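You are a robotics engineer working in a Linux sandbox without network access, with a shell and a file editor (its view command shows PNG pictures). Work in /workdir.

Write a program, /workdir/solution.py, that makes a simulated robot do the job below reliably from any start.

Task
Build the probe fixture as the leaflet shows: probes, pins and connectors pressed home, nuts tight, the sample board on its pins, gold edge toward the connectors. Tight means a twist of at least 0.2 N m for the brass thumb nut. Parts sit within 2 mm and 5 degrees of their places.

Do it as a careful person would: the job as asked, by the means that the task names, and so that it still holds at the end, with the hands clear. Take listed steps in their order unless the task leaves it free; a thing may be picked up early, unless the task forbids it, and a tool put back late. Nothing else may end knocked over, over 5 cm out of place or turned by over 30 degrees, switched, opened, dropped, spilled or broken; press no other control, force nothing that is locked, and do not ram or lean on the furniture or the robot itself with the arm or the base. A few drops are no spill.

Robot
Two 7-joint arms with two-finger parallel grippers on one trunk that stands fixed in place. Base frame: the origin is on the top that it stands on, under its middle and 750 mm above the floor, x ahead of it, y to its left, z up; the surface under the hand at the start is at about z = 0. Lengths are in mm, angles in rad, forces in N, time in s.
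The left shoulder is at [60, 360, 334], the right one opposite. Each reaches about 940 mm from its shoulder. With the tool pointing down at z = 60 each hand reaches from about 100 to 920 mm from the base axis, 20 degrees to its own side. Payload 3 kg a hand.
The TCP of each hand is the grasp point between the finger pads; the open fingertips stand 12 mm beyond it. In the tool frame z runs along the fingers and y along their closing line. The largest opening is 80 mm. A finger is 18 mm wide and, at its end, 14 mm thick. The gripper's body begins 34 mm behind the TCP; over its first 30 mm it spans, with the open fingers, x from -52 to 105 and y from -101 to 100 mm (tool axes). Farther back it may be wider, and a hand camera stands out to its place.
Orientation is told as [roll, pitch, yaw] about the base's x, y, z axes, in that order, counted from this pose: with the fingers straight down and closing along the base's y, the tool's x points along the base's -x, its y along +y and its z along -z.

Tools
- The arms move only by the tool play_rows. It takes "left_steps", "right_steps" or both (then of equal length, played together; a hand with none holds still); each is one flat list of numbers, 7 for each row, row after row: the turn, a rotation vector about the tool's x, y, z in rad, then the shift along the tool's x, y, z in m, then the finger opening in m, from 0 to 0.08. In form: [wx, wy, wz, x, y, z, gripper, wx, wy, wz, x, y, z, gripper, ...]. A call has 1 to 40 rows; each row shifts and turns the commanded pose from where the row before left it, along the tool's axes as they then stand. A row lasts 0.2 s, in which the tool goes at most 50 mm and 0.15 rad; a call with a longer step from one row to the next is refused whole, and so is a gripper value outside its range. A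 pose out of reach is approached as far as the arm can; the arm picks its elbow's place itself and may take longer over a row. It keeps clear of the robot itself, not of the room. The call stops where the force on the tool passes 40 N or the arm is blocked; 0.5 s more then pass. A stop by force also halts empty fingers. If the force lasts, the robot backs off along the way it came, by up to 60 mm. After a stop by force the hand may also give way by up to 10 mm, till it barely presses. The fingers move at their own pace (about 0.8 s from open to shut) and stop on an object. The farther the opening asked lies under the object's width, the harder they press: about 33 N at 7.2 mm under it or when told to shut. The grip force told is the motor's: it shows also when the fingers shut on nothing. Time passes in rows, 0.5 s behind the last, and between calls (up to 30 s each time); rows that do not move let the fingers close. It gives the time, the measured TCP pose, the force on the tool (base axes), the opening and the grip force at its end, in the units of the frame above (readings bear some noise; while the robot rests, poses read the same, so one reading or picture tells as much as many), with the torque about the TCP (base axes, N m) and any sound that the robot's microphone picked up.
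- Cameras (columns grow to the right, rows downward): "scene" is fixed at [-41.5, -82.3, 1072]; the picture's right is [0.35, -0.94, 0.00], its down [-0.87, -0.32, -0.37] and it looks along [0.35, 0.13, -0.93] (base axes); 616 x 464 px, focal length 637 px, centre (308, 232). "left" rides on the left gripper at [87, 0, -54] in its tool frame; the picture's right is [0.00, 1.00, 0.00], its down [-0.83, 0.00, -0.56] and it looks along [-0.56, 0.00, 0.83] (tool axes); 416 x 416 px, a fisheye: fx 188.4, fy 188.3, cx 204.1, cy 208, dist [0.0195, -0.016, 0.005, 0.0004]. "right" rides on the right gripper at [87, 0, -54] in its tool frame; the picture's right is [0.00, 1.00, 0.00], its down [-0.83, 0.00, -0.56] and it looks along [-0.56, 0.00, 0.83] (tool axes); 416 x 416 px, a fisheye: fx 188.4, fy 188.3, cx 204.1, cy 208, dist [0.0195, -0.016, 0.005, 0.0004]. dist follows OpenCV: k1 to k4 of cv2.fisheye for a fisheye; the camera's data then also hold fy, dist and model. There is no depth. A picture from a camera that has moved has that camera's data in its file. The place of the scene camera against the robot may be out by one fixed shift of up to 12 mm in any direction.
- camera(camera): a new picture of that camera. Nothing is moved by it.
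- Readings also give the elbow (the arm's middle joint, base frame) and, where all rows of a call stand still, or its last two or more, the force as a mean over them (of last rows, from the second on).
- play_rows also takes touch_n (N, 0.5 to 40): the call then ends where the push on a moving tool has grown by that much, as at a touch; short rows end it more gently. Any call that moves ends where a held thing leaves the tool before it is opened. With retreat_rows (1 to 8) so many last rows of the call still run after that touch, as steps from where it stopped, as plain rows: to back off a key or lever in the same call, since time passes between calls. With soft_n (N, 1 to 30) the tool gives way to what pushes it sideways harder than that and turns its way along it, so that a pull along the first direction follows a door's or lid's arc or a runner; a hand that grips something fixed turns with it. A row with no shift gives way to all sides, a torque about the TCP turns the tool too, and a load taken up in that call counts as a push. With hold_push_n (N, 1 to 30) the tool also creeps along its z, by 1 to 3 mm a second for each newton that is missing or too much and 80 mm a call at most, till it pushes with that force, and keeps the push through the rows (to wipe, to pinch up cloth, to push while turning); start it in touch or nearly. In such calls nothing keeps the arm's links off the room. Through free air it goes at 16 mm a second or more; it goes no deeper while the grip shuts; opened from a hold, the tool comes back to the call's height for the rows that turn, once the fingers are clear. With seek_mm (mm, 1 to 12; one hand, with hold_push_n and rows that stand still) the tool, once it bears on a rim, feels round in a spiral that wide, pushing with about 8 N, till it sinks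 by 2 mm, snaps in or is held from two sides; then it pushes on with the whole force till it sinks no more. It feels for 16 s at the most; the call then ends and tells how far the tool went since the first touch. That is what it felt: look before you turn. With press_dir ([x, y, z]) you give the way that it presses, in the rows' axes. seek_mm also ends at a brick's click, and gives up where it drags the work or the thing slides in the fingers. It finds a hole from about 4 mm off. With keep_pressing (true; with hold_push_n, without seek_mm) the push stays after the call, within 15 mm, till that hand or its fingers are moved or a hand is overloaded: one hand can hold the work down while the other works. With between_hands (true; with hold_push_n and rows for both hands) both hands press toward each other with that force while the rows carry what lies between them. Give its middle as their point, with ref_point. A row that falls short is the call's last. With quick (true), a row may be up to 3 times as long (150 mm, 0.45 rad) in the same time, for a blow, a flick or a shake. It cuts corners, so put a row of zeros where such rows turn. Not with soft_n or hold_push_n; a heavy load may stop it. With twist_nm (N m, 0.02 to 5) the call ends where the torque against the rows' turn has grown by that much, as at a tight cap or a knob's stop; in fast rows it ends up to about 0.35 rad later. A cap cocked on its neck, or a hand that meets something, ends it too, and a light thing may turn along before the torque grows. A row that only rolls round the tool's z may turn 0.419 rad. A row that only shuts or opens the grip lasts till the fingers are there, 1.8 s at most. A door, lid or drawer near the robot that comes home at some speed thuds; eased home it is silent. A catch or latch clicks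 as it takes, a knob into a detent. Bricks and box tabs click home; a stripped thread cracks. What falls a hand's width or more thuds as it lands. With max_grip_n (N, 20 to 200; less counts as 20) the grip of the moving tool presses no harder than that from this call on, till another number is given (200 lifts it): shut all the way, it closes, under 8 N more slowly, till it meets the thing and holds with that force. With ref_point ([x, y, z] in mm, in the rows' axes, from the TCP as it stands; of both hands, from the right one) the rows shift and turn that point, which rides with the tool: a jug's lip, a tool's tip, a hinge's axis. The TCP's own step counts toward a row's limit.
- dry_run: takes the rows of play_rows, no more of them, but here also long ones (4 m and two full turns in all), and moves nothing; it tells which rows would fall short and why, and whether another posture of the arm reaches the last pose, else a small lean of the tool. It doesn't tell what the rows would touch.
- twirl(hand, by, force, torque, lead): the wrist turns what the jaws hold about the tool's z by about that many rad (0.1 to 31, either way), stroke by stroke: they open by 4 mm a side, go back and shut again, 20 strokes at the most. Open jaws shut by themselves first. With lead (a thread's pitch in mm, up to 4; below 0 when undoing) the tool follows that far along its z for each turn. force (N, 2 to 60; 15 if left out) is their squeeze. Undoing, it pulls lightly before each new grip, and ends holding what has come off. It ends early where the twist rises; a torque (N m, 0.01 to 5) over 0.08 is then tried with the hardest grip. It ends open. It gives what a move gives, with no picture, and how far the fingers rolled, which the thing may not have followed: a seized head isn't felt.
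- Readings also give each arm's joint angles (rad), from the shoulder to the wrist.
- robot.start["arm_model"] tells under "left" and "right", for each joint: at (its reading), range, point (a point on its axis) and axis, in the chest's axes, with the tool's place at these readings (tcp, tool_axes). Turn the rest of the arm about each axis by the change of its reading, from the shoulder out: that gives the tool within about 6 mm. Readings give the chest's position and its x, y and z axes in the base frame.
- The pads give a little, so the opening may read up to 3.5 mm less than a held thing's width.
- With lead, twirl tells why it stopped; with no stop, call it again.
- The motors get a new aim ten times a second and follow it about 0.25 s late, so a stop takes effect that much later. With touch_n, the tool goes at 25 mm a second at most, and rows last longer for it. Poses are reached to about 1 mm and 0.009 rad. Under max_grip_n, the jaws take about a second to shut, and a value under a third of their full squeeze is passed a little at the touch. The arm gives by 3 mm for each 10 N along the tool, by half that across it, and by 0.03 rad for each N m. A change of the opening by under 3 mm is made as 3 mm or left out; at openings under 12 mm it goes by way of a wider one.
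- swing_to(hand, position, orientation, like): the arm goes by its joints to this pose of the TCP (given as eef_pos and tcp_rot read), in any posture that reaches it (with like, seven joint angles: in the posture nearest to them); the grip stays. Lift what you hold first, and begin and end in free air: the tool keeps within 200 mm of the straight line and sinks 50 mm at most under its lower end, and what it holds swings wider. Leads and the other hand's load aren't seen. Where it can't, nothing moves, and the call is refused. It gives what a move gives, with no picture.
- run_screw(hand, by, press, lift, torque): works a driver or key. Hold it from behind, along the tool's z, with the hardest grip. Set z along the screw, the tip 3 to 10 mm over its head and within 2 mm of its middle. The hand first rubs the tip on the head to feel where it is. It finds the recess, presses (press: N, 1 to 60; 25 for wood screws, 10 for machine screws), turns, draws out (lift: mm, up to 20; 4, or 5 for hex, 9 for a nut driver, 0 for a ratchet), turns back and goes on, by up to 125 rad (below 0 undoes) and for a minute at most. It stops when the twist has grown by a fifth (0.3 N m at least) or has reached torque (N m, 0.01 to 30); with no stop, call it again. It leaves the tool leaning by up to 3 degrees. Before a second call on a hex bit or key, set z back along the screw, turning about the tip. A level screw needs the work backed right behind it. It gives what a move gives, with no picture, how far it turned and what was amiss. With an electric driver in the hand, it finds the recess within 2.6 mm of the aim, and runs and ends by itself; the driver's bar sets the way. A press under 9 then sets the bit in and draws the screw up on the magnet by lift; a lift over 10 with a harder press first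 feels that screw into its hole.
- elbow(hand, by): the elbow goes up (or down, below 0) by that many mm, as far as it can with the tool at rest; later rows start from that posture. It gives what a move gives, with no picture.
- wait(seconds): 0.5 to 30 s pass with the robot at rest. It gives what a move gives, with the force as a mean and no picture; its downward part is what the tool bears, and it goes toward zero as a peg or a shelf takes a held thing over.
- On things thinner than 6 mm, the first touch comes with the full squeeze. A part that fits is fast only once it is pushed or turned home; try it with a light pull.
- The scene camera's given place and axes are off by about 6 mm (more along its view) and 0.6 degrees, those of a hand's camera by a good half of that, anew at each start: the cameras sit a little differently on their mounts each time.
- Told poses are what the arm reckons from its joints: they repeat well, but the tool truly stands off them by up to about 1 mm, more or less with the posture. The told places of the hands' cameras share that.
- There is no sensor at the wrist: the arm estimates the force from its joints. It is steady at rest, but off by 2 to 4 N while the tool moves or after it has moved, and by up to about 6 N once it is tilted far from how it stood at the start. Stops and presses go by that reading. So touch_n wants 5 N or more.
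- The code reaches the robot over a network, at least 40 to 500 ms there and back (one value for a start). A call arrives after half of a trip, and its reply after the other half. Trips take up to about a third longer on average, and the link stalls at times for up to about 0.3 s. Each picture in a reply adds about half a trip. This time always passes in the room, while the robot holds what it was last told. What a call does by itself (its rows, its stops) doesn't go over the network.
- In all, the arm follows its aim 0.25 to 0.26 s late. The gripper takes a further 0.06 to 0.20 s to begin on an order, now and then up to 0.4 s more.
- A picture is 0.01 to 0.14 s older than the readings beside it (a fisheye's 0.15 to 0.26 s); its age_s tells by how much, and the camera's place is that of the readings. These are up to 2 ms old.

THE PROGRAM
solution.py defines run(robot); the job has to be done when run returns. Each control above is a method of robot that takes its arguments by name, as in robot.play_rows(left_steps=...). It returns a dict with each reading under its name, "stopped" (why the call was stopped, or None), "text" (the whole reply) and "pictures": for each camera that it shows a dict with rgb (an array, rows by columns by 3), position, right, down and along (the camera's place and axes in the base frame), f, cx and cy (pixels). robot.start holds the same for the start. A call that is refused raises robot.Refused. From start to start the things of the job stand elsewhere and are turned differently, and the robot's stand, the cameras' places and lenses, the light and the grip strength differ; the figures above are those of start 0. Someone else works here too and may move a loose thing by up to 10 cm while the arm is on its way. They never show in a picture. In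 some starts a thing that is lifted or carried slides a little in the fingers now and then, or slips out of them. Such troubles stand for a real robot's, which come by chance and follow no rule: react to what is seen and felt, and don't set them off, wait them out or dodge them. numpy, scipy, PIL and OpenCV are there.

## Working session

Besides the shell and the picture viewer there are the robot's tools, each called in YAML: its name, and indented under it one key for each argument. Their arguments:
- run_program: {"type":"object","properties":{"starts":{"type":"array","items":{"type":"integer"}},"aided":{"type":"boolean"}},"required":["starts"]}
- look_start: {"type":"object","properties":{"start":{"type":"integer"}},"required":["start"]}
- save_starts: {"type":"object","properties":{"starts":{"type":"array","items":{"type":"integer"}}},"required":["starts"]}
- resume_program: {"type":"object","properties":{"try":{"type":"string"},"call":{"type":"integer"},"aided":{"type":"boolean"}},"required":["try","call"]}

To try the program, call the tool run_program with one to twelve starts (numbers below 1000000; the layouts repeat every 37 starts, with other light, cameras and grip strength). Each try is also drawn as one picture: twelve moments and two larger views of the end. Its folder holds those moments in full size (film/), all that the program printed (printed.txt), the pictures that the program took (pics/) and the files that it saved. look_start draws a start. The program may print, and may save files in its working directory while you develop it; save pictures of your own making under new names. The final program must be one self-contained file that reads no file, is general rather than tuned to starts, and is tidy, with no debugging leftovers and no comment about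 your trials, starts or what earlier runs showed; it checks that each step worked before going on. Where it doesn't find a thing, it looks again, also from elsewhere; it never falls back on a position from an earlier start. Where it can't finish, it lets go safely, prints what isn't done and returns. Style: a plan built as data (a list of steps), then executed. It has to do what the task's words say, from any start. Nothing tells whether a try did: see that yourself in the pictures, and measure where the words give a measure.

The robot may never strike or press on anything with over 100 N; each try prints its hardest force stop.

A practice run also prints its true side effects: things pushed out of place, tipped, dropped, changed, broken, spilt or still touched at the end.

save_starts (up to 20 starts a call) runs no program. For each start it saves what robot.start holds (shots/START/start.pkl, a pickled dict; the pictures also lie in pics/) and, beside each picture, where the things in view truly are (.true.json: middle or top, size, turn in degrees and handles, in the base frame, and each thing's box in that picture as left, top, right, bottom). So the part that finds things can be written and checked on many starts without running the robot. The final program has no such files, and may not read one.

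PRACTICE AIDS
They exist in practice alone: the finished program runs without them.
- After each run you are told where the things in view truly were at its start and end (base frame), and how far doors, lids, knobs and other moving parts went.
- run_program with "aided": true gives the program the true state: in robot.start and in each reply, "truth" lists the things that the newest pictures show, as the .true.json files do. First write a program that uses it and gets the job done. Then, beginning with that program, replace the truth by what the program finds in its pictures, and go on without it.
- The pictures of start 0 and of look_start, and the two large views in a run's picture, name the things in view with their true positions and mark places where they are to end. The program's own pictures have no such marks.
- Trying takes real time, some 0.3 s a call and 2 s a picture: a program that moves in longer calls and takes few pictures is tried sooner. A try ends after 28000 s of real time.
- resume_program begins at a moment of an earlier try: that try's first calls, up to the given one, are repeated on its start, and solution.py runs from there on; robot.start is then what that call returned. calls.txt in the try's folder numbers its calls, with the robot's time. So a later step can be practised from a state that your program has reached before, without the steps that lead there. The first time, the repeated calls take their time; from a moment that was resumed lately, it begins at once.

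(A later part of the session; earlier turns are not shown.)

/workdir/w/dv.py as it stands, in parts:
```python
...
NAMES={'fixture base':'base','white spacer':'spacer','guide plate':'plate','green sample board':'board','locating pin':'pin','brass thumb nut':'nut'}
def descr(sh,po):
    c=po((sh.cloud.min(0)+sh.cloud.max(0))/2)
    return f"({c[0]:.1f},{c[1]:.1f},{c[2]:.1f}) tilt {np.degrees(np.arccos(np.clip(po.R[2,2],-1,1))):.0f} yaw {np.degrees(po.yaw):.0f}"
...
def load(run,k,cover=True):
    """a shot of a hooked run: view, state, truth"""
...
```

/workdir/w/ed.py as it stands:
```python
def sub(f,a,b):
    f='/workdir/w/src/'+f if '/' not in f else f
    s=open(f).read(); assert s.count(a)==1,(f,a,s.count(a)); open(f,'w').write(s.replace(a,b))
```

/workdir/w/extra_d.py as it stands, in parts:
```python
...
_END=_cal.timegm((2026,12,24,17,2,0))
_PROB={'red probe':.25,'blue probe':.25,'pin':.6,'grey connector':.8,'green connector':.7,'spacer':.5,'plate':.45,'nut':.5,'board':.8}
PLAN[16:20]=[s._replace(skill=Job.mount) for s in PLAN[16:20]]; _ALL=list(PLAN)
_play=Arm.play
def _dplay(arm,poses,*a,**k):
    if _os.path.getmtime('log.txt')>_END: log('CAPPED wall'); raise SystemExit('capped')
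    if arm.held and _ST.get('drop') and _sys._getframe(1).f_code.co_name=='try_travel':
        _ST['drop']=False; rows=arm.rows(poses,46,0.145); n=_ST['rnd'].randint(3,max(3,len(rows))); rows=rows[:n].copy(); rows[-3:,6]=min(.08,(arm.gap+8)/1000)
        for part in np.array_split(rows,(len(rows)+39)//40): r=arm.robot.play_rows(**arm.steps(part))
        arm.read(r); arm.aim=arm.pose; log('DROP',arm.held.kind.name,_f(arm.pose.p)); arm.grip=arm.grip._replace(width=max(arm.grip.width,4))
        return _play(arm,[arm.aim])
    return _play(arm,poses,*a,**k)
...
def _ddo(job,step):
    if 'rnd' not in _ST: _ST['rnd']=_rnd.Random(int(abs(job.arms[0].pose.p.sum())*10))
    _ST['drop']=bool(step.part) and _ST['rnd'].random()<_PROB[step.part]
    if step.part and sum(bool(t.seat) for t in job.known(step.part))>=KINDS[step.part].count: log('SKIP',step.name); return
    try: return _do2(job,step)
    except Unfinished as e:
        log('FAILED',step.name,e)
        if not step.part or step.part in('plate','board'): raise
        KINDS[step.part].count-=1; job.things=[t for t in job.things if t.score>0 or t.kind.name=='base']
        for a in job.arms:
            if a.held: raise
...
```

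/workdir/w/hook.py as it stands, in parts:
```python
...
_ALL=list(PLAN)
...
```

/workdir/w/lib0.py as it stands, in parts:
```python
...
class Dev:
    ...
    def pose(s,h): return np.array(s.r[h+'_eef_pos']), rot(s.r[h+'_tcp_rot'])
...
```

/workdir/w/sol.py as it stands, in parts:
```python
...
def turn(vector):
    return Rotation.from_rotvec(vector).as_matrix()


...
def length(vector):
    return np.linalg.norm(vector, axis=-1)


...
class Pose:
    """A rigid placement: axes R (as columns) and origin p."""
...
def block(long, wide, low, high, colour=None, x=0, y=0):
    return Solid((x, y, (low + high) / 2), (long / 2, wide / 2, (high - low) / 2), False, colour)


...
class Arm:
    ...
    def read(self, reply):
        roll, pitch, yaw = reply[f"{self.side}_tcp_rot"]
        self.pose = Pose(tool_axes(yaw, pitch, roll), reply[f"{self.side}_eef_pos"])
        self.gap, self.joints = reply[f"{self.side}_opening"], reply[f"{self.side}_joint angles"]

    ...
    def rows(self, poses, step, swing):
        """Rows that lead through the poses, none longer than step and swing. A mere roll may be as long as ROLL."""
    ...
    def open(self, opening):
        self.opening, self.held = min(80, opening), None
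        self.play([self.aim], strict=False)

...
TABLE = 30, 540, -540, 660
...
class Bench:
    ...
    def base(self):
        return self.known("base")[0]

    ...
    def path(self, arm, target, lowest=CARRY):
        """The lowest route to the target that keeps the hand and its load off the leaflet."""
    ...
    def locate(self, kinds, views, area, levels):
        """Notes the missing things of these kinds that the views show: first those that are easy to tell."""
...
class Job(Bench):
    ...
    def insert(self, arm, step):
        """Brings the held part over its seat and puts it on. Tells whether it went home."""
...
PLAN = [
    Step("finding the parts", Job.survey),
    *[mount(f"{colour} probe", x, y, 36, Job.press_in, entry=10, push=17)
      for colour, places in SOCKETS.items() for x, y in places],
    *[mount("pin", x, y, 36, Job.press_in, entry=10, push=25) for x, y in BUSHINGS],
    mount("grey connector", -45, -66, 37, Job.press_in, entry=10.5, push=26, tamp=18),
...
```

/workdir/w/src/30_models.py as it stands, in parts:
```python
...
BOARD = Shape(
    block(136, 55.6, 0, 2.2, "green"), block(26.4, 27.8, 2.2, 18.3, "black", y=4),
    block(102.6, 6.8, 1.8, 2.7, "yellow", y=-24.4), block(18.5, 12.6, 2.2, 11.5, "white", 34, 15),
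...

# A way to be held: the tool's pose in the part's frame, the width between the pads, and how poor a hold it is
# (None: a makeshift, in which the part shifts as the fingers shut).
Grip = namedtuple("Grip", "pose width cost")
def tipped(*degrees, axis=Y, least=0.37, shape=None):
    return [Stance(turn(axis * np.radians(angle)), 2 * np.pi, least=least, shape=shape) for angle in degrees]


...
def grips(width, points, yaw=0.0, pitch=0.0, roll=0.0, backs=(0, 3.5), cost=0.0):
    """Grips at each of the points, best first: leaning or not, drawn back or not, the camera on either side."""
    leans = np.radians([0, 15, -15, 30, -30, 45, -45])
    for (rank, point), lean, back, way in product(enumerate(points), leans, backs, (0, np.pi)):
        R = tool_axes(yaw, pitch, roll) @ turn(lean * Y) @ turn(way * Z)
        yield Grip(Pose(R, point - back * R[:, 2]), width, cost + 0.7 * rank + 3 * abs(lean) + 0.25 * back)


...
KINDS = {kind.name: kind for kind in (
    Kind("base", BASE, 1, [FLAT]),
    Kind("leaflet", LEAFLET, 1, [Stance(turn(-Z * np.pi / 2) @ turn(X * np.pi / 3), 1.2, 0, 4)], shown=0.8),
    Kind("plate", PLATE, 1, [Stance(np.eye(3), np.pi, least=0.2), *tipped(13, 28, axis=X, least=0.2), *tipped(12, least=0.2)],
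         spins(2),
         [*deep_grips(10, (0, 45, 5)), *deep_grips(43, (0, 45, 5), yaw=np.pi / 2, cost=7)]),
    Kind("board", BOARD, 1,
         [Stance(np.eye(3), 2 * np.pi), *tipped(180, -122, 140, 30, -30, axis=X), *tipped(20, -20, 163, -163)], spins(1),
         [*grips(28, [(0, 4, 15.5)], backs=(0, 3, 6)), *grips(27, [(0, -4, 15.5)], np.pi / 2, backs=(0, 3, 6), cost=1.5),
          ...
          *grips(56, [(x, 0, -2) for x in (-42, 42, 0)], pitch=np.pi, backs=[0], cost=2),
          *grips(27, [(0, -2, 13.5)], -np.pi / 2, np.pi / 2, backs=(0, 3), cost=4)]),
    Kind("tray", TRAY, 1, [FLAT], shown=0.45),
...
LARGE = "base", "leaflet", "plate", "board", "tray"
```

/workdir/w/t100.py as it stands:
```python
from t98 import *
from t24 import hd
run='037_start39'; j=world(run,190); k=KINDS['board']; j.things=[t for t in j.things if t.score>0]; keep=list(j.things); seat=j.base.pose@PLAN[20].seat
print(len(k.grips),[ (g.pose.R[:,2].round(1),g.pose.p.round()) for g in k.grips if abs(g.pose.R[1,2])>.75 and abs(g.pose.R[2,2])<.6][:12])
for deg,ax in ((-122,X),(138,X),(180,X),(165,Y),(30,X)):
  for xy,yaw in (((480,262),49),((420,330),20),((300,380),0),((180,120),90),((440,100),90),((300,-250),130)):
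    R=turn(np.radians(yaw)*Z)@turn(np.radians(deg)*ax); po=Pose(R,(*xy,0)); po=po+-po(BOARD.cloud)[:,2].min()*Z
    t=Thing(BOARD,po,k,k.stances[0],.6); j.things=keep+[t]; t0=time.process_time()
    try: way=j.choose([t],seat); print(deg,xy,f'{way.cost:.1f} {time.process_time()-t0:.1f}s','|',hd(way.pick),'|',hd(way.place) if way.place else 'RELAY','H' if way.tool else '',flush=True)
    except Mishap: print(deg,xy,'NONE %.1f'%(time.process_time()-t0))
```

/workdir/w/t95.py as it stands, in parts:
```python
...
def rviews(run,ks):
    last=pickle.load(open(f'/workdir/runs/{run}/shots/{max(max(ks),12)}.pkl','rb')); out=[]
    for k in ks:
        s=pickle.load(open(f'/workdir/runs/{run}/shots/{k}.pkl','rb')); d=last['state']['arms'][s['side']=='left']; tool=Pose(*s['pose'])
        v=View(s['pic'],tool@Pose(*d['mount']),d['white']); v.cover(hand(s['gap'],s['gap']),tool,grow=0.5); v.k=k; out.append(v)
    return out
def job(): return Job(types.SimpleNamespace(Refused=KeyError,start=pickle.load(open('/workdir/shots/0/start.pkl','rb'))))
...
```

```bash
cd /workdir/w; export OMP_NUM_THREADS=1; cat /tmp/a.txt | tail -1; cat > e.py <<'EOF'
from ed import sub
sub('30_models.py','''          *grips(27, [(0, -2, 13.5)], -np.pi / 2, np.pi / 2, backs=(0, 3), cost=4)]),''','''          *grips(0, [(x, -24, 1.1) for x in (-50, 50, -30)], roll=np.pi / 2, backs=[0], cost=4),
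          *grips(0, [(-50, 24, 1.1)], roll=-np.pi / 2, backs=[0], cost=4)]),''')
sub('30_models.py','''# A way to be held: the tool's pose in the part's frame, the width between the pads, and how poor a hold it is
# (None: a makeshift, in which the part shifts as the fingers shut).''','''# A way to be held: the tool's pose in the part's frame, the width between the pads (0: too thin to be read),
# and how poor a hold it is (None: a makeshift, in which the part shifts as the fingers shut).''')
EOF
python3 e.py; python3 build.py; sed -i 's/for deg,ax in ((-122,X),(138,X),(180,X),(165,Y),(30,X)):/for deg,ax in ((-122,X),(75,X),(-70,X)):/' t100.py;  timeout 280 python3 t100.py
```

```text
16.2 42.1s | l c6.6 g4.6 w12 t19 z31 | l c5.0 g4.6 w12 t45 z69 
148 [(array([ 0.,  1., -0.]), array([-50., -24.,   1.])), (array([ 0.,  1., -0.]), array([-50., -24.,   1.])), (array([ 0., -1., -0.]), array([-50.,  24.,   1.])), (array([ 0., -1., -0.]), array([-50.,  24.,   1.])), (array([ 0.,  1., -0.]), array([ 50., -24.,   1.])), (array([ 0.,  1., -0.]), array([ 50., -24.,   1.])), (array([-0.,  1., -0.]), array([-50., -24.,   1.])), (array([-0.,  1., -0.]), array([-50., -24.,   1.])), (array([ 0.,  1., -0.]), array([-50., -24.,   1.])), (array([ 0.,  1., -0.]), array([-50., -24.,   1.])), (array([-0., -1., -0.]), array([-50.,  24.,   1.])), (array([-0., -1., -0.]), array([-50.,  24.,   1.]))]
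-122 (480, 262) 11.4 0.6s | l c1.4 g4.7 w0 t32 z45 | r c0.5 g0.0 w28 t0 z99 H
-122 (420, 330) 11.2 0.3s | l c1.3 g4.7 w0 t32 z45 | r c0.5 g0.0 w28 t0 z99 H
-122 (300, 380) 11.3 0.3s | l c1.3 g4.7 w0 t32 z45 | r c0.5 g0.0 w28 t0 z99 H
-122 (180, 120) 11.4 0.3s | r c2.0 g4.0 w0 t32 z45 | l c0.5 g0.0 w28 t0 z99 H
-122 (440, 100) 25.1 1.0s | l c14.1 g5.6 w0 t43 z45 | r c0.5 g0.0 w28 t0 z99 H
-122 (300, -250) 24.7 0.4s | l c8.2 g6.3 w0 t43 z45 | r c1.3 g3.8 w27 t30 z102 H
75 (480, 262) 15.4 0.5s | l c3.7 g4.8 w0 t21 z50 | r c0.8 g1.5 w27 t0 z99 H
75 (420, 330) 12.7 0.4s | l c0.9 g4.8 w0 t21 z50 | r c0.8 g1.5 w27 t0 z99 H
75 (300, 380) 16.3 0.4s | l c1.6 g5.6 w0 t33 z50 | r c1.2 g3.0 w27 t15 z102 H
75 (180, 120) 10.0 0.3s | r c0.6 g4.0 w0 t15 z50 | l c0.5 g0.0 w28 t0 z99 H
75 (440, 100) 12.0 0.4s | l c1.3 g5.6 w0 t33 z50 | r c0.5 g0.0 w28 t0 z99 H
75 (300, -250) 6.8 0.1s | r c1.7 g3.8 w27 t45 z29 | r c1.3 g3.8 w27 t30 z102 
-70 (480, 262) 20.0 0.6s | l c8.9 g5.6 w0 t36 z49 | r c0.5 g0.0 w28 t0 z99 H
-70 (420, 330) 11.0 0.6s | l c1.1 g4.7 w0 t20 z49 | r c0.5 g0.0 w28 t0 z99 H
-70 (300, 380) 23.0 0.6s | l c4.2 g3.8 w27 t40 z37 | RELAY 
-70 (180, 120) 7.1 0.2s | r c1.6 g3.8 w27 t40 z37 | r c1.7 g3.8 w27 t30 z102 
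-70 (440, 100) NONE 0.8
-70 (300, -250) 10.2 0.2s | r c0.9 g4.0 w0 t20 z49 | l c0.5 g0.0 w28 t0 z99 H
```

```bash
cd /workdir/w; export OMP_NUM_THREADS=1; cat > t101.py <<'EOF'
from t95 import *
for run in sys.argv[1:]:
    V=rviews(run,range(11)); j=job(); T={}
    for i in range(11):
        for u in load(run,i,False).truth or []: T[NAMES.get(u['name'],u['name'])]=u
    j.look_closer=lambda t,v:print('   closer',t.kind.name,'%.2f'%t.score,descr(t.shape,t.pose))
    t0=time.process_time(); j.locate([KINDS[n] for n in LARGE],V,TABLE,[17])
    print(run,'%.0fs'%(time.process_time()-t0),[(t.kind.name,'%.2f'%t.score,round(length(t.pose((t.shape.cloud.min(0)+t.shape.cloud.max(0))/2)-T[t.kind.name]['centre'])) if t.kind.name in T else '') for t in j.things],flush=True)
EOF
(timeout 200 python3 t101.py 037_start52 037_start45 037_start46 037_start63 032_start15 034_start31 034_start54 033_start28 > /tmp/a.txt 2>&1 &); timeout 200 python3 t101.py 037_start39 037_start42 037_start47 037_start60 034_start30 034_start49 034_start57 034_start61; sleep 3; cat /tmp/a.txt
```

```text
037_start39 14s [('base', '0.60', 1), ('leaflet', '0.75', ''), ('plate', '0.77', 1), ('board', '0.56', 1), ('tray', '0.59', '')]
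037_start42 12s [('base', '0.59', 0), ('leaflet', '0.72', ''), ('plate', '0.68', 2), ('board', '0.49', 1), ('tray', '0.65', '')]
037_start47 15s [('base', '0.58', 1), ('leaflet', '0.74', ''), ('plate', '0.74', 1), ('board', '0.56', 1), ('tray', '0.42', '')]
037_start60 15s [('base', '0.52', 1), ('leaflet', '0.73', ''), ('plate', '0.66', 1), ('board', '0.56', 1), ('tray', '0.55', '')]
034_start30 13s [('base', '0.61', 0), ('leaflet', '0.73', ''), ('plate', '0.73', 1), ('board', '0.52', 1), ('tray', '0.55', '')]
   closer board 0.39 (264.8,311.6,27.6) tilt 0 yaw -9
034_start49 30s [('base', '0.50', 1), ('leaflet', '0.51', ''), ('plate', '0.67', 1), ('tray', '0.56', '')]
034_start57 12s [('base', '0.47', 1), ('leaflet', '0.65', ''), ('plate', '0.71', 2), ('board', '0.45', 1), ('tray', '0.64', '')]
034_start61 17s [('base', '0.54', 1), ('leaflet', '0.74', ''), ('plate', '0.77', 1), ('board', '0.52', 0), ('tray', '0.54', '')]
037_start52 14s [('base', '0.49', 0), ('leaflet', '0.30', ''), ('plate', '0.67', 2), ('board', '0.50', 2), ('tray', '0.48', '')]
037_start45 14s [('base', '0.57', 1), ('leaflet', '0.80', ''), ('plate', '0.60', 1), ('board', '0.59', 0), ('tray', '0.57', '')]
037_start46 17s [('base', '0.53', 1), ('leaflet', '0.83', ''), ('plate', '0.71', 2), ('board', '0.57', 2), ('tray', '0.68', '')]
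037_start63 15s [('base', '0.61', 1), ('leaflet', '0.82', ''), ('plate', '0.62', 2), ('board', '0.54', 2), ('tray', '0.55', '')]
032_start15 13s [('base', '0.52', 1), ('leaflet', '0.55', ''), ('plate', '0.73', 2), ('board', '0.58', 2), ('tray', '0.51', '')]
034_start31 14s [('base', '0.52', 1), ('leaflet', '0.66', ''), ('plate', '0.73', 1), ('board', '0.51', 2), ('tray', '0.62', '')]
034_start54 13s [('base', '0.48', 2), ('leaflet', '0.67', ''), ('plate', '0.74', 1), ('board', '0.54', 1), ('tray', '0.49', '')]
033_start28 15s [('base', '0.62', 1), ('leaflet', '0.50', ''), ('plate', '0.61', 1), ('board', '0.51', 1), ('tray', '0.57', '')]
```

```bash
cd /workdir/w; export OMP_NUM_THREADS=1; cat > e.py <<'EOF'
from ed import sub
sub('30_models.py','''block(26.4, 27.8, 2.2, 18.3, "black", y=4)''','''block(26.4, 27.8, 2.2, 18.3, "dull", y=4)''')
sub('30_models.py','''turn(X * np.pi / 3), 1.2, 0, 4)]''','''turn(X * np.pi / 3), 1.2, 0, 4, 0.18)]''')
sub('30_models.py','''*tipped(180, -122, 140, 30, -30, axis=X)''','''*tipped(180, -122, 140, 30, -30, 70, -70, axis=X)''')
EOF
python3 e.py; python3 build.py; (timeout 100 python3 t101.py 037_start52 034_start57 > /tmp/a.txt 2>&1 &); timeout 100 python3 t101.py 034_start49 037_start42; cat /tmp/a.txt; python3 smoke.py 12 | tail -c 100; python3 smoke.py 12 3 0.1 | tail -c 200; awk 'length>130{print FILENAME": "FNR}' src/*.py
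python3 - <<'EOF'
s=open('extra_d.py').read()
s=s.replace('17,2,0','17,50,0').replace("_PROB={'red probe':.25,'blue probe':.25,'pin':.6,'grey connector':.8,'green connector':.7,'spacer':.5,'plate':.45,'nut':.5,'board':.8}","_PROB={'pin':0,'spacer':0,'plate':.3,'nut':1,'board':1}")
s=s.replace("_ALL=list(PLAN)\n","_ALL=list(PLAN); PLAN=[_ALL[i] for i in (0,7,8,11,12,13,14,15,16,20)]\n")
s=s.replace("_ST['drop']=False; rows=arm.rows(poses,46,0.145); n=_ST['rnd'].randint(3,max(3,len(rows)));","_ST['drop']-=1; rows=arm.rows(poses,46,0.145); n=_ST['rnd'].randint(3,max(3,len(rows)))\n        if arm.held.kind.name!='plate':\n            at=arm.aim; d=[]; c=_ST['job'].base.middle\n            for row in rows: at=at@Pose(turn(row[:3]),row[3:6]*1000); d.append(abs(length((at.p-c)[:2])-(95 if arm.held.kind.name=='board' else 0)))\n            n=max(3,int(np.argmin(d))+2)\n       ")
s=s.replace("if arm.held and _ST.get('drop') and _sys._getframe(1).f_code.co_name=='try_travel':","if arm.held and _ST.get('drop') and _sys._getframe(1).f_code.co_name=='try_travel' and _sys._getframe(3).f_code.co_name=='insert':")
s=s.replace("    if step.part and sum(","    if step.part=='board': _ST['drop']=2\n    if step.part and sum(")
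s=s.replace("KINDS[step.part].count-=1;","KINDS[step.part].count-=1;")
open('extra_e.py','w').write(s)
EOF
sed -n 8,20p extra_e.py; python3 build.py dev extra_e.py; python3 -c "
import sys; sys.path.insert(0,'/workdir'); import os; os.chdir('/tmp'); import solution; print(len(solution.PLAN))"; cp -r src src_038
```

```text
034_start49 17s [('base', '0.50', 1), ('leaflet', '0.51', ''), ('plate', '0.67', 1), ('board', '0.44', 1), ('tray', '0.56', '')]
037_start42 14s [('base', '0.59', 0), ('leaflet', '0.72', ''), ('plate', '0.68', 2), ('board', '0.51', 1), ('tray', '0.65', '')]
037_start52 17s [('base', '0.49', 0), ('leaflet', '0.30', ''), ('plate', '0.67', 2), ('board', '0.56', 2), ('tray', '0.48', '')]
034_start57 14s [('base', '0.47', 1), ('leaflet', '0.65', ''), ('plate', '0.71', 2), ('board', '0.49', 1), ('tray', '0.64', '')]
 nut at (86, 58) 294; the nut at (86, -18) 338; the nut at (-86, 58) 386; the board at (0, 20) 398;  20) 259; the nut at (-86, -18) 295; the nut at (86, 58) 347; the nut at (86, -18) 391; the nut at (-86, 58) 434; the board at (0, 20): the right arm was stopped on its way.
the board at (0, 20) 447; def _dplay(arm,poses,*a,**k):
    if _os.path.getmtime('log.txt')>_END: log('CAPPED wall'); raise SystemExit('capped')
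    if arm.held and _ST.get('drop') and _sys._getframe(1).f_code.co_name=='try_travel' and _sys._getframe(3).f_code.co_name=='insert':
        _ST['drop']-=1; rows=arm.rows(poses,46,0.145); n=_ST['rnd'].randint(3,max(3,len(rows)))
        if arm.held.kind.name!='plate':
            at=arm.aim; d=[]; c=_ST['job'].base.middle
            for row in rows: at=at@Pose(turn(row[:3]),row[3:6]*1000); d.append(abs(length((at.p-c)[:2])-(95 if arm.held.kind.name=='board' else 0)))
            n=max(3,int(np.argmin(d))+2)
        rows=rows[:n].copy(); rows[-3:,6]=min(.08,(arm.gap+8)/1000)
        for part in np.array_split(rows,(len(rows)+39)//40): r=arm.robot.play_rows(**arm.steps(part))
        arm.read(r); arm.aim=arm.pose; log('DROP',arm.held.kind.name,_f(arm.pose.p)); arm.grip=arm.grip._replace(width=max(arm.grip.width,4))
        return _play(arm,[arm.aim])
    return _play(arm,poses,*a,**k)
10
```

```bash
cd /workdir/w; export OMP_NUM_THREADS=1; cp sol.py sol_038.py; nohup sh -c 'for r in 037_start46 037_start39 037_start63 034_start30 034_start54 034_start61 033_start31 033_start33 032_start16 032_start19; do nice -n 15 timeout 600 python3 t50.py $r; done' > /tmp/reg.txt 2>&1 &
```

```text
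(no output)
```

run_program:
  starts: [52,45,39,42,43,53,56,58]
  aided: true

```text
start 52: the program crashed; ended at 697 s after 402 calls; force stops 0; side effects: none; picture: runs/038_start52/film.png
truly, at the start (base frame, mm): fixture base middle [315.0, 115.0, 40.0], turned -90.0 degrees; white spacer middle [381.0, -60.0, 22.0], turned -90.0 degrees; white spacer middle [381.0, -110.0, 22.0], turned -90.0 degrees; white spacer middle [381.0, -160.0, 22.0], turned -90.0 degrees; white spacer middle [381.0, -210.0, 22.0], turned -90.0 degrees; guide plate middle [235.0, 476.0, 24.0], turned -178.0 degrees; green sample board middle [322.0, 318.0, 28.0], turned 7.0 degrees; red probe middle [243.0, -160.0, 32.0], turned -90.0 degrees; blue probe middle [243.0, -60.0, 32.0], turned -90.0 degrees; red probe middle [289.0, -160.0, 32.0], turned -90.0 degrees; blue probe middle [243.0, -110.0, 32.0], turned -90.0 degrees; blue probe middle [289.0, -110.0, 32.0], turned -90.0 degrees; red probe middle [289.0, -60.0, 32.0], turned -90.0 degrees; locating pin middle [243.0, -210.0, 38.0], turned -90.0 degrees; locating pin middle [289.0, -210.0, 38.0], turned -90.0 degrees; grey connector middle [427.0, -90.0, 25.0], turned -90.0 degrees
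truly, at the end (base frame, mm): fixture base middle [315.0, 115.0, 40.0], turned -90.0 degrees; white spacer middle [297.0, 29.0, 49.0], turned -48.0 degrees; white spacer middle [297.0, 202.0, 49.0], turned -107.0 degrees; white spacer middle [373.0, 29.0, 49.0], turned 12.0 degrees; guide plate middle [335.0, 115.0, 73.0], turned 90.0 degrees; green sample board middle [335.0, 115.0, 92.0], turned -90.0 degrees; red probe middle [243.0, -160.0, 32.0], turned -90.0 degrees; blue probe middle [243.0, -60.0, 32.0], turned -90.0 degrees; red probe middle [289.0, -160.0, 32.0], turned -90.0 degrees; blue probe middle [243.0, -110.0, 32.0], turned -90.0 degrees; blue probe middle [289.0, -110.0, 32.0], turned -90.0 degrees; red probe middle [289.0, -60.0, 32.0], turned -90.0 degrees; locating pin middle [335.0, 171.0, 65.0], turned -29.0 degrees; locating pin middle [335.0, 59.0, 65.0], turned -41.0 degrees; grey connector middle [427.0, -90.0, 25.0], turned -90.0 degrees; green connector middle [411.0, -202.0, 21.0], turned -95.0 degrees
the plate at (0, 20): the left arm doesn't reach the place in that posture.
the plate at (0, 20): the fingers didn't get hold of the plate.
the plate at (0, 20): the left arm doesn't reach the place in that posture.
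the plate at (0, 20): the fingers didn't get hold of the plate.
the plate at (0, 20): the plate slipped out of the fingers.
the nut at (-86, -18): the nut slipped out of the fingers.
the board at (0, 20): the board slipped out of the fingers.
the board at (0, 20): the board slipped out of the fingers.
The fixture is built.
Traceback (most recent call last):
  File "solution.py", line 2009, in run
    _run2(robot); raise RuntimeError('end of a practice build that drops parts on purpose')
                  ^^^^^^^^^^^^^^^^^^^^^^^^^^^^^^^^^^^^^^^^^^^^^^^^^^^^^^^^^^^^^^^^^^^^^^^^^
RuntimeError: end of a practice build that drops parts on purpose

start 45: the program crashed; ended at 763 s after 371 calls; force stops 0; side effects: none; picture: runs/038_start45/film.png
truly, at the start (base frame, mm): fixture base middle [315.0, 215.0, 40.0], turned -90.0 degrees; white spacer middle [381.0, 40.0, 22.0], turned -90.0 degrees; white spacer middle [422.0, -133.0, 22.0], turned 40.0 degrees; white spacer middle [381.0, -60.0, 22.0], turned -90.0 degrees; white spacer middle [381.0, -110.0, 22.0], turned -90.0 degrees; guide plate middle [409.0, 570.0, 25.0], turned -3.0 degrees; green sample board middle [332.0, 408.0, 28.0], turned -2.0 degrees; red probe middle [243.0, -60.0, 32.0], turned -90.0 degrees; blue probe middle [243.0, 40.0, 32.0], turned -90.0 degrees; red probe middle [289.0, -60.0, 32.0], turned -90.0 degrees; blue probe middle [243.0, -10.0, 32.0], turned -90.0 degrees; blue probe middle [289.0, -10.0, 32.0], turned -90.0 degrees; red probe middle [289.0, 40.0, 32.0], turned -90.0 degrees; locating pin middle [243.0, -110.0, 38.0], turned -90.0 degrees; locating pin middle [289.0, -110.0, 38.0], turned -90.0 degrees; grey connector middle [427.0, 10.0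, 25.0], turned -90.0 degrees
truly, at the end (base frame, mm): fixture base middle [315.0, 215.0, 40.0], turned -90.0 degrees; white spacer middle [373.0, 129.0, 49.0], turned 42.0 degrees; white spacer middle [373.0, 301.0, 49.0], turned -45.0 degrees; guide plate middle [336.0, 215.0, 73.0], turned 90.0 degrees; green sample board middle [335.0, 215.0, 92.0], turned -90.0 degrees; red probe middle [243.0, -60.0, 32.0], turned -90.0 degrees; blue probe middle [243.0, 40.0, 32.0], turned -90.0 degrees; red probe middle [289.0, -60.0, 32.0], turned -90.0 degrees; blue probe middle [243.0, -10.0, 32.0], turned -90.0 degrees; blue probe middle [289.0, -10.0, 32.0], turned -90.0 degrees; red probe middle [289.0, 40.0, 32.0], turned -90.0 degrees; locating pin middle [335.0, 159.0, 65.0], turned -58.0 degrees; locating pin middle [335.0, 271.0, 65.0], turned -122.0 degrees; grey connector middle [427.0, 10.0, 25.0], turned -90.0 degrees; green connector middle [444.0, -51.0, 21.0], turned 13.0 degrees; brass thumb nut middle [335.0, 40.0, 15.0], turned -90.0 degrees
the nut at (-86, -18): the nut slipped out of the fingers.
the board at (0, 20): the board slipped out of the fingers.
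the board at (0, 20): the board slipped out of the fingers.
The fixture is built.
Traceback (most recent call last):
  File "solution.py", line 2009, in run
    _run2(robot); raise RuntimeError('end of a practice build that drops parts on purpose')
                  ^^^^^^^^^^^^^^^^^^^^^^^^^^^^^^^^^^^^^^^^^^^^^^^^^^^^^^^^^^^^^^^^^^^^^^^^^
RuntimeError: end of a practice build that drops parts on purpose

start 39: the program crashed; ended at 782 s after 415 calls; force stops 0; side effects: none; picture: runs/038_start39/film.png
truly, at the start (base frame, mm): fixture base middle [315.0, 165.0, 40.0], turned -90.0 degrees; white spacer middle [372.0, -26.0, 22.0], turned -5.0 degrees; white spacer middle [378.0, -95.0, 22.0], turned -71.0 degrees; white spacer middle [381.0, 7.0, 22.0], turned 108.0 degrees; white spacer middle [405.0, -174.0, 22.0], turned 26.0 degrees; guide plate middle [252.0, 497.0, 27.0], turned 171.0 degrees; green sample board middle [298.0, 360.0, 28.0], turned 3.0 degrees; red probe middle [243.0, -110.0, 32.0], turned -90.0 degrees; blue probe middle [243.0, -10.0, 32.0], turned -90.0 degrees; red probe middle [289.0, -110.0, 32.0], turned -90.0 degrees; blue probe middle [243.0, -60.0, 32.0], turned -90.0 degrees; blue probe middle [289.0, -60.0, 32.0], turned -90.0 degrees; red probe middle [289.0, -10.0, 32.0], turned -90.0 degrees; locating pin middle [243.0, -160.0, 38.0], turned -90.0 degrees; locating pin middle [289.0, -160.0, 38.0], turned -90.0 degrees; grey connector middle [405.0, 5.0, 14.0], turned -109.0 degrees
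truly, at the end (base frame, mm): fixture base middle [315.0, 165.0, 40.0], turned -90.0 degrees; white spacer middle [373.0, 251.0, 49.0], turned 48.0 degrees; white spacer middle [297.0, 251.0, 49.0], turned 33.0 degrees; white spacer middle [373.0, 79.0, 49.0], turned 33.0 degrees; guide plate middle [334.0, 166.0, 73.0], turned 90.0 degrees; green sample board middle [335.0, 165.0, 92.0], turned -90.0 degrees; red probe middle [243.0, -110.0, 32.0], turned -90.0 degrees; blue probe middle [243.0, -10.0, 32.0], turned -90.0 degrees; red probe middle [289.0, -110.0, 32.0], turned -90.0 degrees; blue probe middle [243.0, -60.0, 32.0], turned -90.0 degrees; blue probe middle [289.0, -60.0, 32.0], turned -90.0 degrees; red probe middle [289.0, -10.0, 32.0], turned -90.0 degrees; locating pin middle [335.0, 221.0, 65.0], turned -31.0 degrees; locating pin middle [335.0, 109.0, 65.0], turned -75.0 degrees; grey connector middle [405.0, 5.0, 14.0], turned -110.0 degrees; green connector middle [427.0, -130.0, 25.0], turned -90.0 degrees
the plate at (0, 20): the plate slipped out of the fingers.
the nut at (-86, -18): the nut slipped out of the fingers.
the board at (0, 20): the right arm doesn't reach the place in that posture.
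the board at (0, 20): the fingers find no room around the board.
the board at (0, 20): the board slipped out of the fingers.
the board at (0, 20): the board slipped out of the fingers.
The fixture is built.
Traceback (most recent call last):
  File "solution.py", line 2009, in run
    _run2(robot); raise RuntimeError('end of a practice build that drops parts on purpose')
                  ^^^^^^^^^^^^^^^^^^^^^^^^^^^^^^^^^^^^^^^^^^^^^^^^^^^^^^^^^^^^^^^^^^^^^^^^^
RuntimeError: end of a practice build that drops parts on purpose

start 42: the program crashed; ended at 1102 s after 474 calls; force stops 0; side effects: none; picture: runs/038_start42/film.png
truly, at the start (base frame, mm): fixture base middle [250.0, 174.0, 40.0], turned 162.0 degrees; white spacer middle [399.0, 2.0, 22.0], turned 130.0 degrees; white spacer middle [380.0, -62.0, 22.0], turned -95.0 degrees; white spacer middle [375.0, -112.0, 22.0], turned -95.0 degrees; white spacer middle [424.0, -179.0, 22.0], turned 7.0 degrees; guide plate middle [272.0, 487.0, 27.0], turned 7.0 degrees; green sample board middle [287.0, 377.0, 28.0], turned 7.0 degrees; red probe middle [238.0, -100.0, 32.0], turned -95.0 degrees; blue probe middle [246.0, -1.0, 32.0], turned -95.0 degrees; red probe middle [284.0, -104.0, 32.0], turned -95.0 degrees; blue probe middle [242.0, -50.0, 32.0], turned -95.0 degrees; blue probe middle [288.0, -54.0, 32.0], turned -95.0 degrees; red probe middle [292.0, -5.0, 32.0], turned -95.0 degrees; locating pin middle [234.0, -150.0, 38.0], turned -95.0 degrees; locating pin middle [279.0, -154.0, 38.0], turned -95.0 degrees; grey connector middle [427.0, -46.0, 25.0], turned -95.0 degrees
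truly, at the end (base frame, mm): fixture base middle [250.0, 174.0, 40.0], turned 162.0 degrees; white spacer middle [337.0, 165.0, 49.0], turned -154.0 degrees; white spacer middle [314.0, 92.0, 49.0], turned -4.0 degrees; guide plate middle [244.0, 154.0, 73.0], turned -17.0 degrees; green sample board middle [337.0, 13.0, 26.0], turned 169.0 degrees; red probe middle [238.0, -100.0, 32.0], turned -95.0 degrees; blue probe middle [204.0, -22.0, 5.0], turned -113.0 degrees; red probe middle [284.0, -104.0, 32.0], turned -95.0 degrees; blue probe middle [242.0, -50.0, 32.0], turned -95.0 degrees; blue probe middle [288.0, -54.0, 32.0], turned -95.0 degrees; red probe middle [292.0, -5.0, 32.0], turned -79.0 degrees; locating pin middle [297.0, 138.0, 65.0], turned -49.0 degrees; locating pin middle [191.0, 172.0, 65.0], turned -139.0 degrees; grey connector middle [427.0, -46.0, 25.0], turned -95.0 degrees; green connector middle [392.0, -175.0, 14.0], turned -127.0 degrees; brass thumb nut middle [337.0, -15.0, 15.0], turned -90.0 degrees
the spacer at (86, -18): the spacer doesn't seem to be where it was.
the nut at (-86, -18): the nut slipped out of the fingers.
the board at (0, 20): the board was laid where it can be gripped better.
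the board at (0, 20): the board slipped out of the fingers.
the board at (0, 20): the right arm doesn't reach the place in that posture.
the board at (0, 20): the right arm doesn't reach the place in that posture.
the board at (0, 20): the right arm doesn't reach the place in that posture.
the board at (0, 20): the board didn't go home.
the board at (0, 20): the board slipped out of the fingers.
capped

start 43: the program crashed; ended at 804 s after 394 calls; force stops 0; side effects: none; picture: runs/038_start43/film.png
truly, at the start (base frame, mm): fixture base middle [300.0, 184.0, 40.0], turned 171.0 degrees; white spacer middle [398.0, 29.0, 22.0], turned 103.0 degrees; white spacer middle [381.0, -10.0, 22.0], turned -90.0 degrees; white spacer middle [379.0, -85.0, 22.0], turned 110.0 degrees; white spacer middle [396.0, -155.0, 8.0], turned 3.0 degrees; guide plate middle [417.0, 543.0, 25.0], turned -20.0 degrees; green sample board middle [335.0, 404.0, 28.0], turned 0.0 degrees; red probe middle [243.0, -60.0, 32.0], turned -90.0 degrees; blue probe middle [243.0, 40.0, 32.0], turned -90.0 degrees; red probe middle [289.0, -60.0, 32.0], turned -90.0 degrees; blue probe middle [243.0, -10.0, 32.0], turned -90.0 degrees; blue probe middle [289.0, -10.0, 32.0], turned -90.0 degrees; red probe middle [289.0, 40.0, 32.0], turned -90.0 degrees; locating pin middle [243.0, -110.0, 38.0], turned -90.0 degrees; locating pin middle [289.0, -110.0, 38.0], turned -90.0 degrees; grey connector middle [427.0, 10.0, 25.0], turned -90.0 degrees
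truly, at the end (base frame, mm): fixture base middle [300.0, 184.0, 40.0], turned 171.0 degrees; white spacer middle [218.0, 215.0, 49.0], turned 55.0 degrees; white spacer middle [206.0, 140.0, 49.0], turned -41.0 degrees; white spacer middle [388.0, 188.0, 49.0], turned 126.0 degrees; white spacer middle [375.0, 113.0, 49.0], turned -39.0 degrees; guide plate middle [297.0, 163.0, 73.0], turned -9.0 degrees; green sample board middle [297.0, 163.0, 92.0], turned 171.0 degrees; red probe middle [243.0, -60.0, 32.0], turned -90.0 degrees; blue probe middle [243.0, 40.0, 32.0], turned -90.0 degrees; red probe middle [289.0, -60.0, 32.0], turned -90.0 degrees; blue probe middle [243.0, -10.0, 32.0], turned -90.0 degrees; blue probe middle [289.0, -10.0, 32.0], turned -90.0 degrees; red probe middle [289.0, 40.0, 32.0], turned -90.0 degrees; locating pin middle [353.0, 155.0, 65.0], turned -42.0 degrees; locating pin middle [242.0, 173.0, 65.0], turned -69.0 degrees; grey connector middle [427.0, 10.0, 25.0], turned -90.0 degrees
the nut at (-86, -18): the nut slipped out of the fingers.
the nut at (-86, -18): the nut doesn't seem to be where it was.
the nut at (-86, -18): the fingers didn't get hold of the nut.
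the nut at (-86, -18): the nut doesn't seem to be where it was.
the board at (0, 20): the board slipped out of the fingers.
the board at (0, 20): the board slipped out of the fingers.
The fixture is built.
Traceback (most recent call last):
  File "solution.py", line 2009, in run
    _run2(robot); raise RuntimeError('end of a practice build that drops parts on purpose')
                  ^^^^^^^^^^^^^^^^^^^^^^^^^^^^^^^^^^^^^^^^^^^^^^^^^^^^^^^^^^^^^^^^^^^^^^^^^
RuntimeError: end of a practice build that drops parts on purpose

start 53: the program crashed; ended at 1160 s after 494 calls; force stops 0; side effects: none; picture: runs/038_start53/film.png
truly, at the start (base frame, mm): fixture base middle [271.0, 163.0, 40.0], turned 161.0 degrees; white spacer middle [192.0, -151.0, 8.0], turned -97.0 degrees; white spacer middle [415.0, -87.0, 22.0], turned 155.0 degrees; white spacer middle [394.0, -25.0, 22.0], turned 92.0 degrees; white spacer middle [381.0, -160.0, 22.0], turned -90.0 degrees; guide plate middle [323.0, 494.0, 27.0], turned -1.0 degrees; green sample board middle [320.0, 383.0, 28.0], turned -1.0 degrees; red probe middle [243.0, -110.0, 32.0], turned -90.0 degrees; blue probe middle [243.0, -10.0, 32.0], turned -90.0 degrees; red probe middle [289.0, -110.0, 32.0], turned -90.0 degrees; blue probe middle [243.0, -60.0, 32.0], turned -90.0 degrees; blue probe middle [289.0, -60.0, 32.0], turned -90.0 degrees; red probe middle [289.0, -10.0, 32.0], turned -90.0 degrees; locating pin middle [243.0, -160.0, 38.0], turned -90.0 degrees; locating pin middle [289.0, -160.0, 38.0], turned -90.0 degrees; grey connector middle [427.0, -40.0, 25.0], turned -90.0 degrees
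truly, at the end (base frame, mm): fixture base middle [271.0, 163.0, 40.0], turned 161.0 degrees; white spacer middle [333.0, 80.0, 49.0], turned 131.0 degrees; guide plate middle [264.0, 145.0, 73.0], turned -19.0 degrees; green sample board middle [264.0, 146.0, 92.0], turned 161.0 degrees; red probe middle [243.0, -110.0, 32.0], turned -90.0 degrees; blue probe middle [243.0, -10.0, 32.0], turned -90.0 degrees; red probe middle [289.0, -110.0, 32.0], turned -90.0 degrees; blue probe middle [243.0, -60.0, 32.0], turned -90.0 degrees; blue probe middle [289.0, -60.0, 32.0], turned -90.0 degrees; red probe middle [289.0, -10.0, 32.0], turned -90.0 degrees; locating pin middle [317.0, 126.0, 65.0], turned -43.0 degrees; grey connector middle [427.0, -40.0, 25.0], turned -90.0 degrees; green connector middle [434.0, -173.0, 14.0], turned -17.0 degrees; brass thumb nut middle [335.0, -10.0, 15.0], turned -90.0 degrees; brass thumb nut middle [335.0, -60.0, 15.0], turned -90.0 degrees; brass thumb nut middle [335.0, -110.0, 15.0], turned -90.0 degrees
the spacer at (-86, 58): the spacer doesn't seem to be where it was.
the spacer at (-86, 58): the spacer was laid where it can be gripped better.
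the plate at (0, 20): the plate slipped out of the fingers.
the nut at (-86, -18): the nut slipped out of the fingers.
the board at (0, 20): the board slipped out of the fingers.
the board at (0, 20): the board slipped out of the fingers.
the board at (0, 20): the board didn't go home.
The fixture is built.
Traceback (most recent call last):
  File "solution.py", line 2009, in run
    _run2(robot); raise RuntimeError('end of a practice build that drops parts on purpose')
                  ^^^^^^^^^^^^^^^^^^^^^^^^^^^^^^^^^^^^^^^^^^^^^^^^^^^^^^^^^^^^^^^^^^^^^^^^^
RuntimeError: end of a practice build that drops parts on purpose

start 56: the program crashed; ended at 837 s after 428 calls; force stops 0; side effects: none; picture: runs/038_start56/film.png
truly, at the start (base frame, mm): fixture base middle [315.0, 215.0, 40.0], turned -90.0 degrees; white spacer middle [382.0, 40.0, 22.0], turned -92.0 degrees; white spacer middle [414.0, -155.0, 8.0], turned -2.0 degrees; white spacer middle [396.0, -55.0, 22.0], turned 9.0 degrees; white spacer middle [378.0, -110.0, 22.0], turned -92.0 degrees; guide plate middle [278.0, 559.0, 26.0], turned 175.0 degrees; green sample board middle [318.0, 399.0, 28.0], turned -7.0 degrees; red probe middle [242.0, -56.0, 32.0], turned -92.0 degrees; blue probe middle [244.0, 44.0, 32.0], turned -92.0 degrees; red probe middle [288.0, -57.0, 32.0], turned -92.0 degrees; blue probe middle [243.0, -6.0, 32.0], turned -92.0 degrees; blue probe middle [289.0, -7.0, 32.0], turned -92.0 degrees; red probe middle [290.0, 43.0, 32.0], turned -92.0 degrees; locating pin middle [240.0, -106.0, 38.0], turned -92.0 degrees; locating pin middle [286.0, -107.0, 38.0], turned -92.0 degrees; grey connector middle [401.0, -4.0, 25.0], turned 1.0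 degrees
truly, at the end (base frame, mm): fixture base middle [315.0, 215.0, 40.0], turned -90.0 degrees; white spacer middle [373.0, 129.0, 49.0], turned 107.0 degrees; guide plate middle [334.0, 216.0, 73.0], turned -90.0 degrees; green sample board middle [334.0, 215.0, 92.0], turned -90.0 degrees; red probe middle [242.0, -56.0, 32.0], turned -92.0 degrees; blue probe middle [244.0, 44.0, 32.0], turned -92.0 degrees; red probe middle [288.0, -57.0, 32.0], turned -92.0 degrees; blue probe middle [243.0, -6.0, 32.0], turned -92.0 degrees; blue probe middle [289.0, -7.0, 32.0], turned -92.0 degrees; red probe middle [290.0, 43.0, 32.0], turned -92.0 degrees; locating pin middle [335.0, 159.0, 65.0], turned -46.0 degrees; locating pin middle [335.0, 271.0, 65.0], turned -130.0 degrees; grey connector middle [401.0, -4.0, 25.0], turned 1.0 degrees; green connector middle [425.0, -81.0, 25.0], turned -92.0 degrees; brass thumb nut middle [336.0, 41.0, 15.0], turned -92.0 degrees; brass thumb nut middle [335.0, -9.0, 15.0], turned -92.0 degrees
the plate at (0, 20): the plate slipped out of the fingers.
the nut at (-86, -18): the nut slipped out of the fingers.
the board at (0, 20): the board slipped out of the fingers.
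the board at (0, 20): the right arm doesn't reach the place in that posture.
the board at (0, 20): the board slipped out of the fingers.
The fixture is built.
Traceback (most recent call last):
  File "solution.py", line 2009, in run
    _run2(robot); raise RuntimeError('end of a practice build that drops parts on purpose')
                  ^^^^^^^^^^^^^^^^^^^^^^^^^^^^^^^^^^^^^^^^^^^^^^^^^^^^^^^^^^^^^^^^^^^^^^^^^
RuntimeError: end of a practice build that drops parts on purpose

start 58: the program crashed; ended at 703 s after 333 calls; force stops 0; side effects: none; picture: runs/038_start58/film.png
truly, at the start (base frame, mm): fixture base middle [221.0, 30.0, 40.0], turned 174.0 degrees; white spacer middle [393.0, -169.0, 22.0], turned -13.0 degrees; white spacer middle [424.0, -280.0, 22.0], turned 35.0 degrees; white spacer middle [376.0, -209.0, 22.0], turned -90.0 degrees; white spacer middle [376.0, -259.0, 22.0], turned -90.0 degrees; guide plate middle [335.0, 373.0, 26.0], turned -169.0 degrees; green sample board middle [283.0, 249.0, 28.0], turned 4.0 degrees; red probe middle [238.0, -208.0, 32.0], turned -90.0 degrees; blue probe middle [239.0, -108.0, 32.0], turned -90.0 degrees; red probe middle [284.0, -208.0, 32.0], turned -90.0 degrees; blue probe middle [239.0, -158.0, 32.0], turned -90.0 degrees; blue probe middle [285.0, -158.0, 32.0], turned -90.0 degrees; red probe middle [285.0, -108.0, 32.0], turned -90.0 degrees; locating pin middle [238.0, -258.0, 38.0], turned -90.0 degrees; locating pin middle [284.0, -258.0, 38.0], turned -90.0 degrees; grey connector middle [443.0, -93.0, 21.0], turned 57.0 degrees
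truly, at the end (base frame, mm): fixture base middle [221.0, 30.0, 40.0], turned 174.0 degrees; white spacer middle [300.0, -37.0, 49.0], turned -80.0 degrees; guide plate middle [220.0, 9.0, 73.0], turned -6.0 degrees; green sample board middle [219.0, 9.0, 92.0], turned 174.0 degrees; red probe middle [238.0, -208.0, 32.0], turned -90.0 degrees; blue probe middle [239.0, -108.0, 32.0], turned -90.0 degrees; red probe middle [284.0, -208.0, 32.0], turned -90.0 degrees; blue probe middle [239.0, -158.0, 32.0], turned -90.0 degrees; blue probe middle [285.0, -158.0, 32.0], turned -90.0 degrees; red probe middle [285.0, -108.0, 32.0], turned -90.0 degrees; locating pin middle [275.0, 4.0, 65.0], turned -67.0 degrees; grey connector middle [443.0, -93.0, 21.0], turned 57.0 degrees; green connector middle [422.0, -229.0, 25.0], turned -90.0 degrees; brass thumb nut middle [331.0, -109.0, 15.0], turned -90.0 degrees; brass thumb nut middle [331.0, -159.0, 15.0], turned -90.0 degrees; brass thumb nut middle [330.0, -209.0, 15.0], turned -90.0 degrees
the nut at (-86, -18): the nut slipped out of the fingers.
the board at (0, 20): the board slipped out of the fingers.
the board at (0, 20): the board slipped out of the fingers.
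The fixture is built.
Traceback (most recent call last):
  File "solution.py", line 2009, in run
    _run2(robot); raise RuntimeError('end of a practice build that drops parts on purpose')
                  ^^^^^^^^^^^^^^^^^^^^^^^^^^^^^^^^^^^^^^^^^^^^^^^^^^^^^^^^^^^^^^^^^^^^^^^^^
RuntimeError: end of a practice build that drops parts on purpose
```

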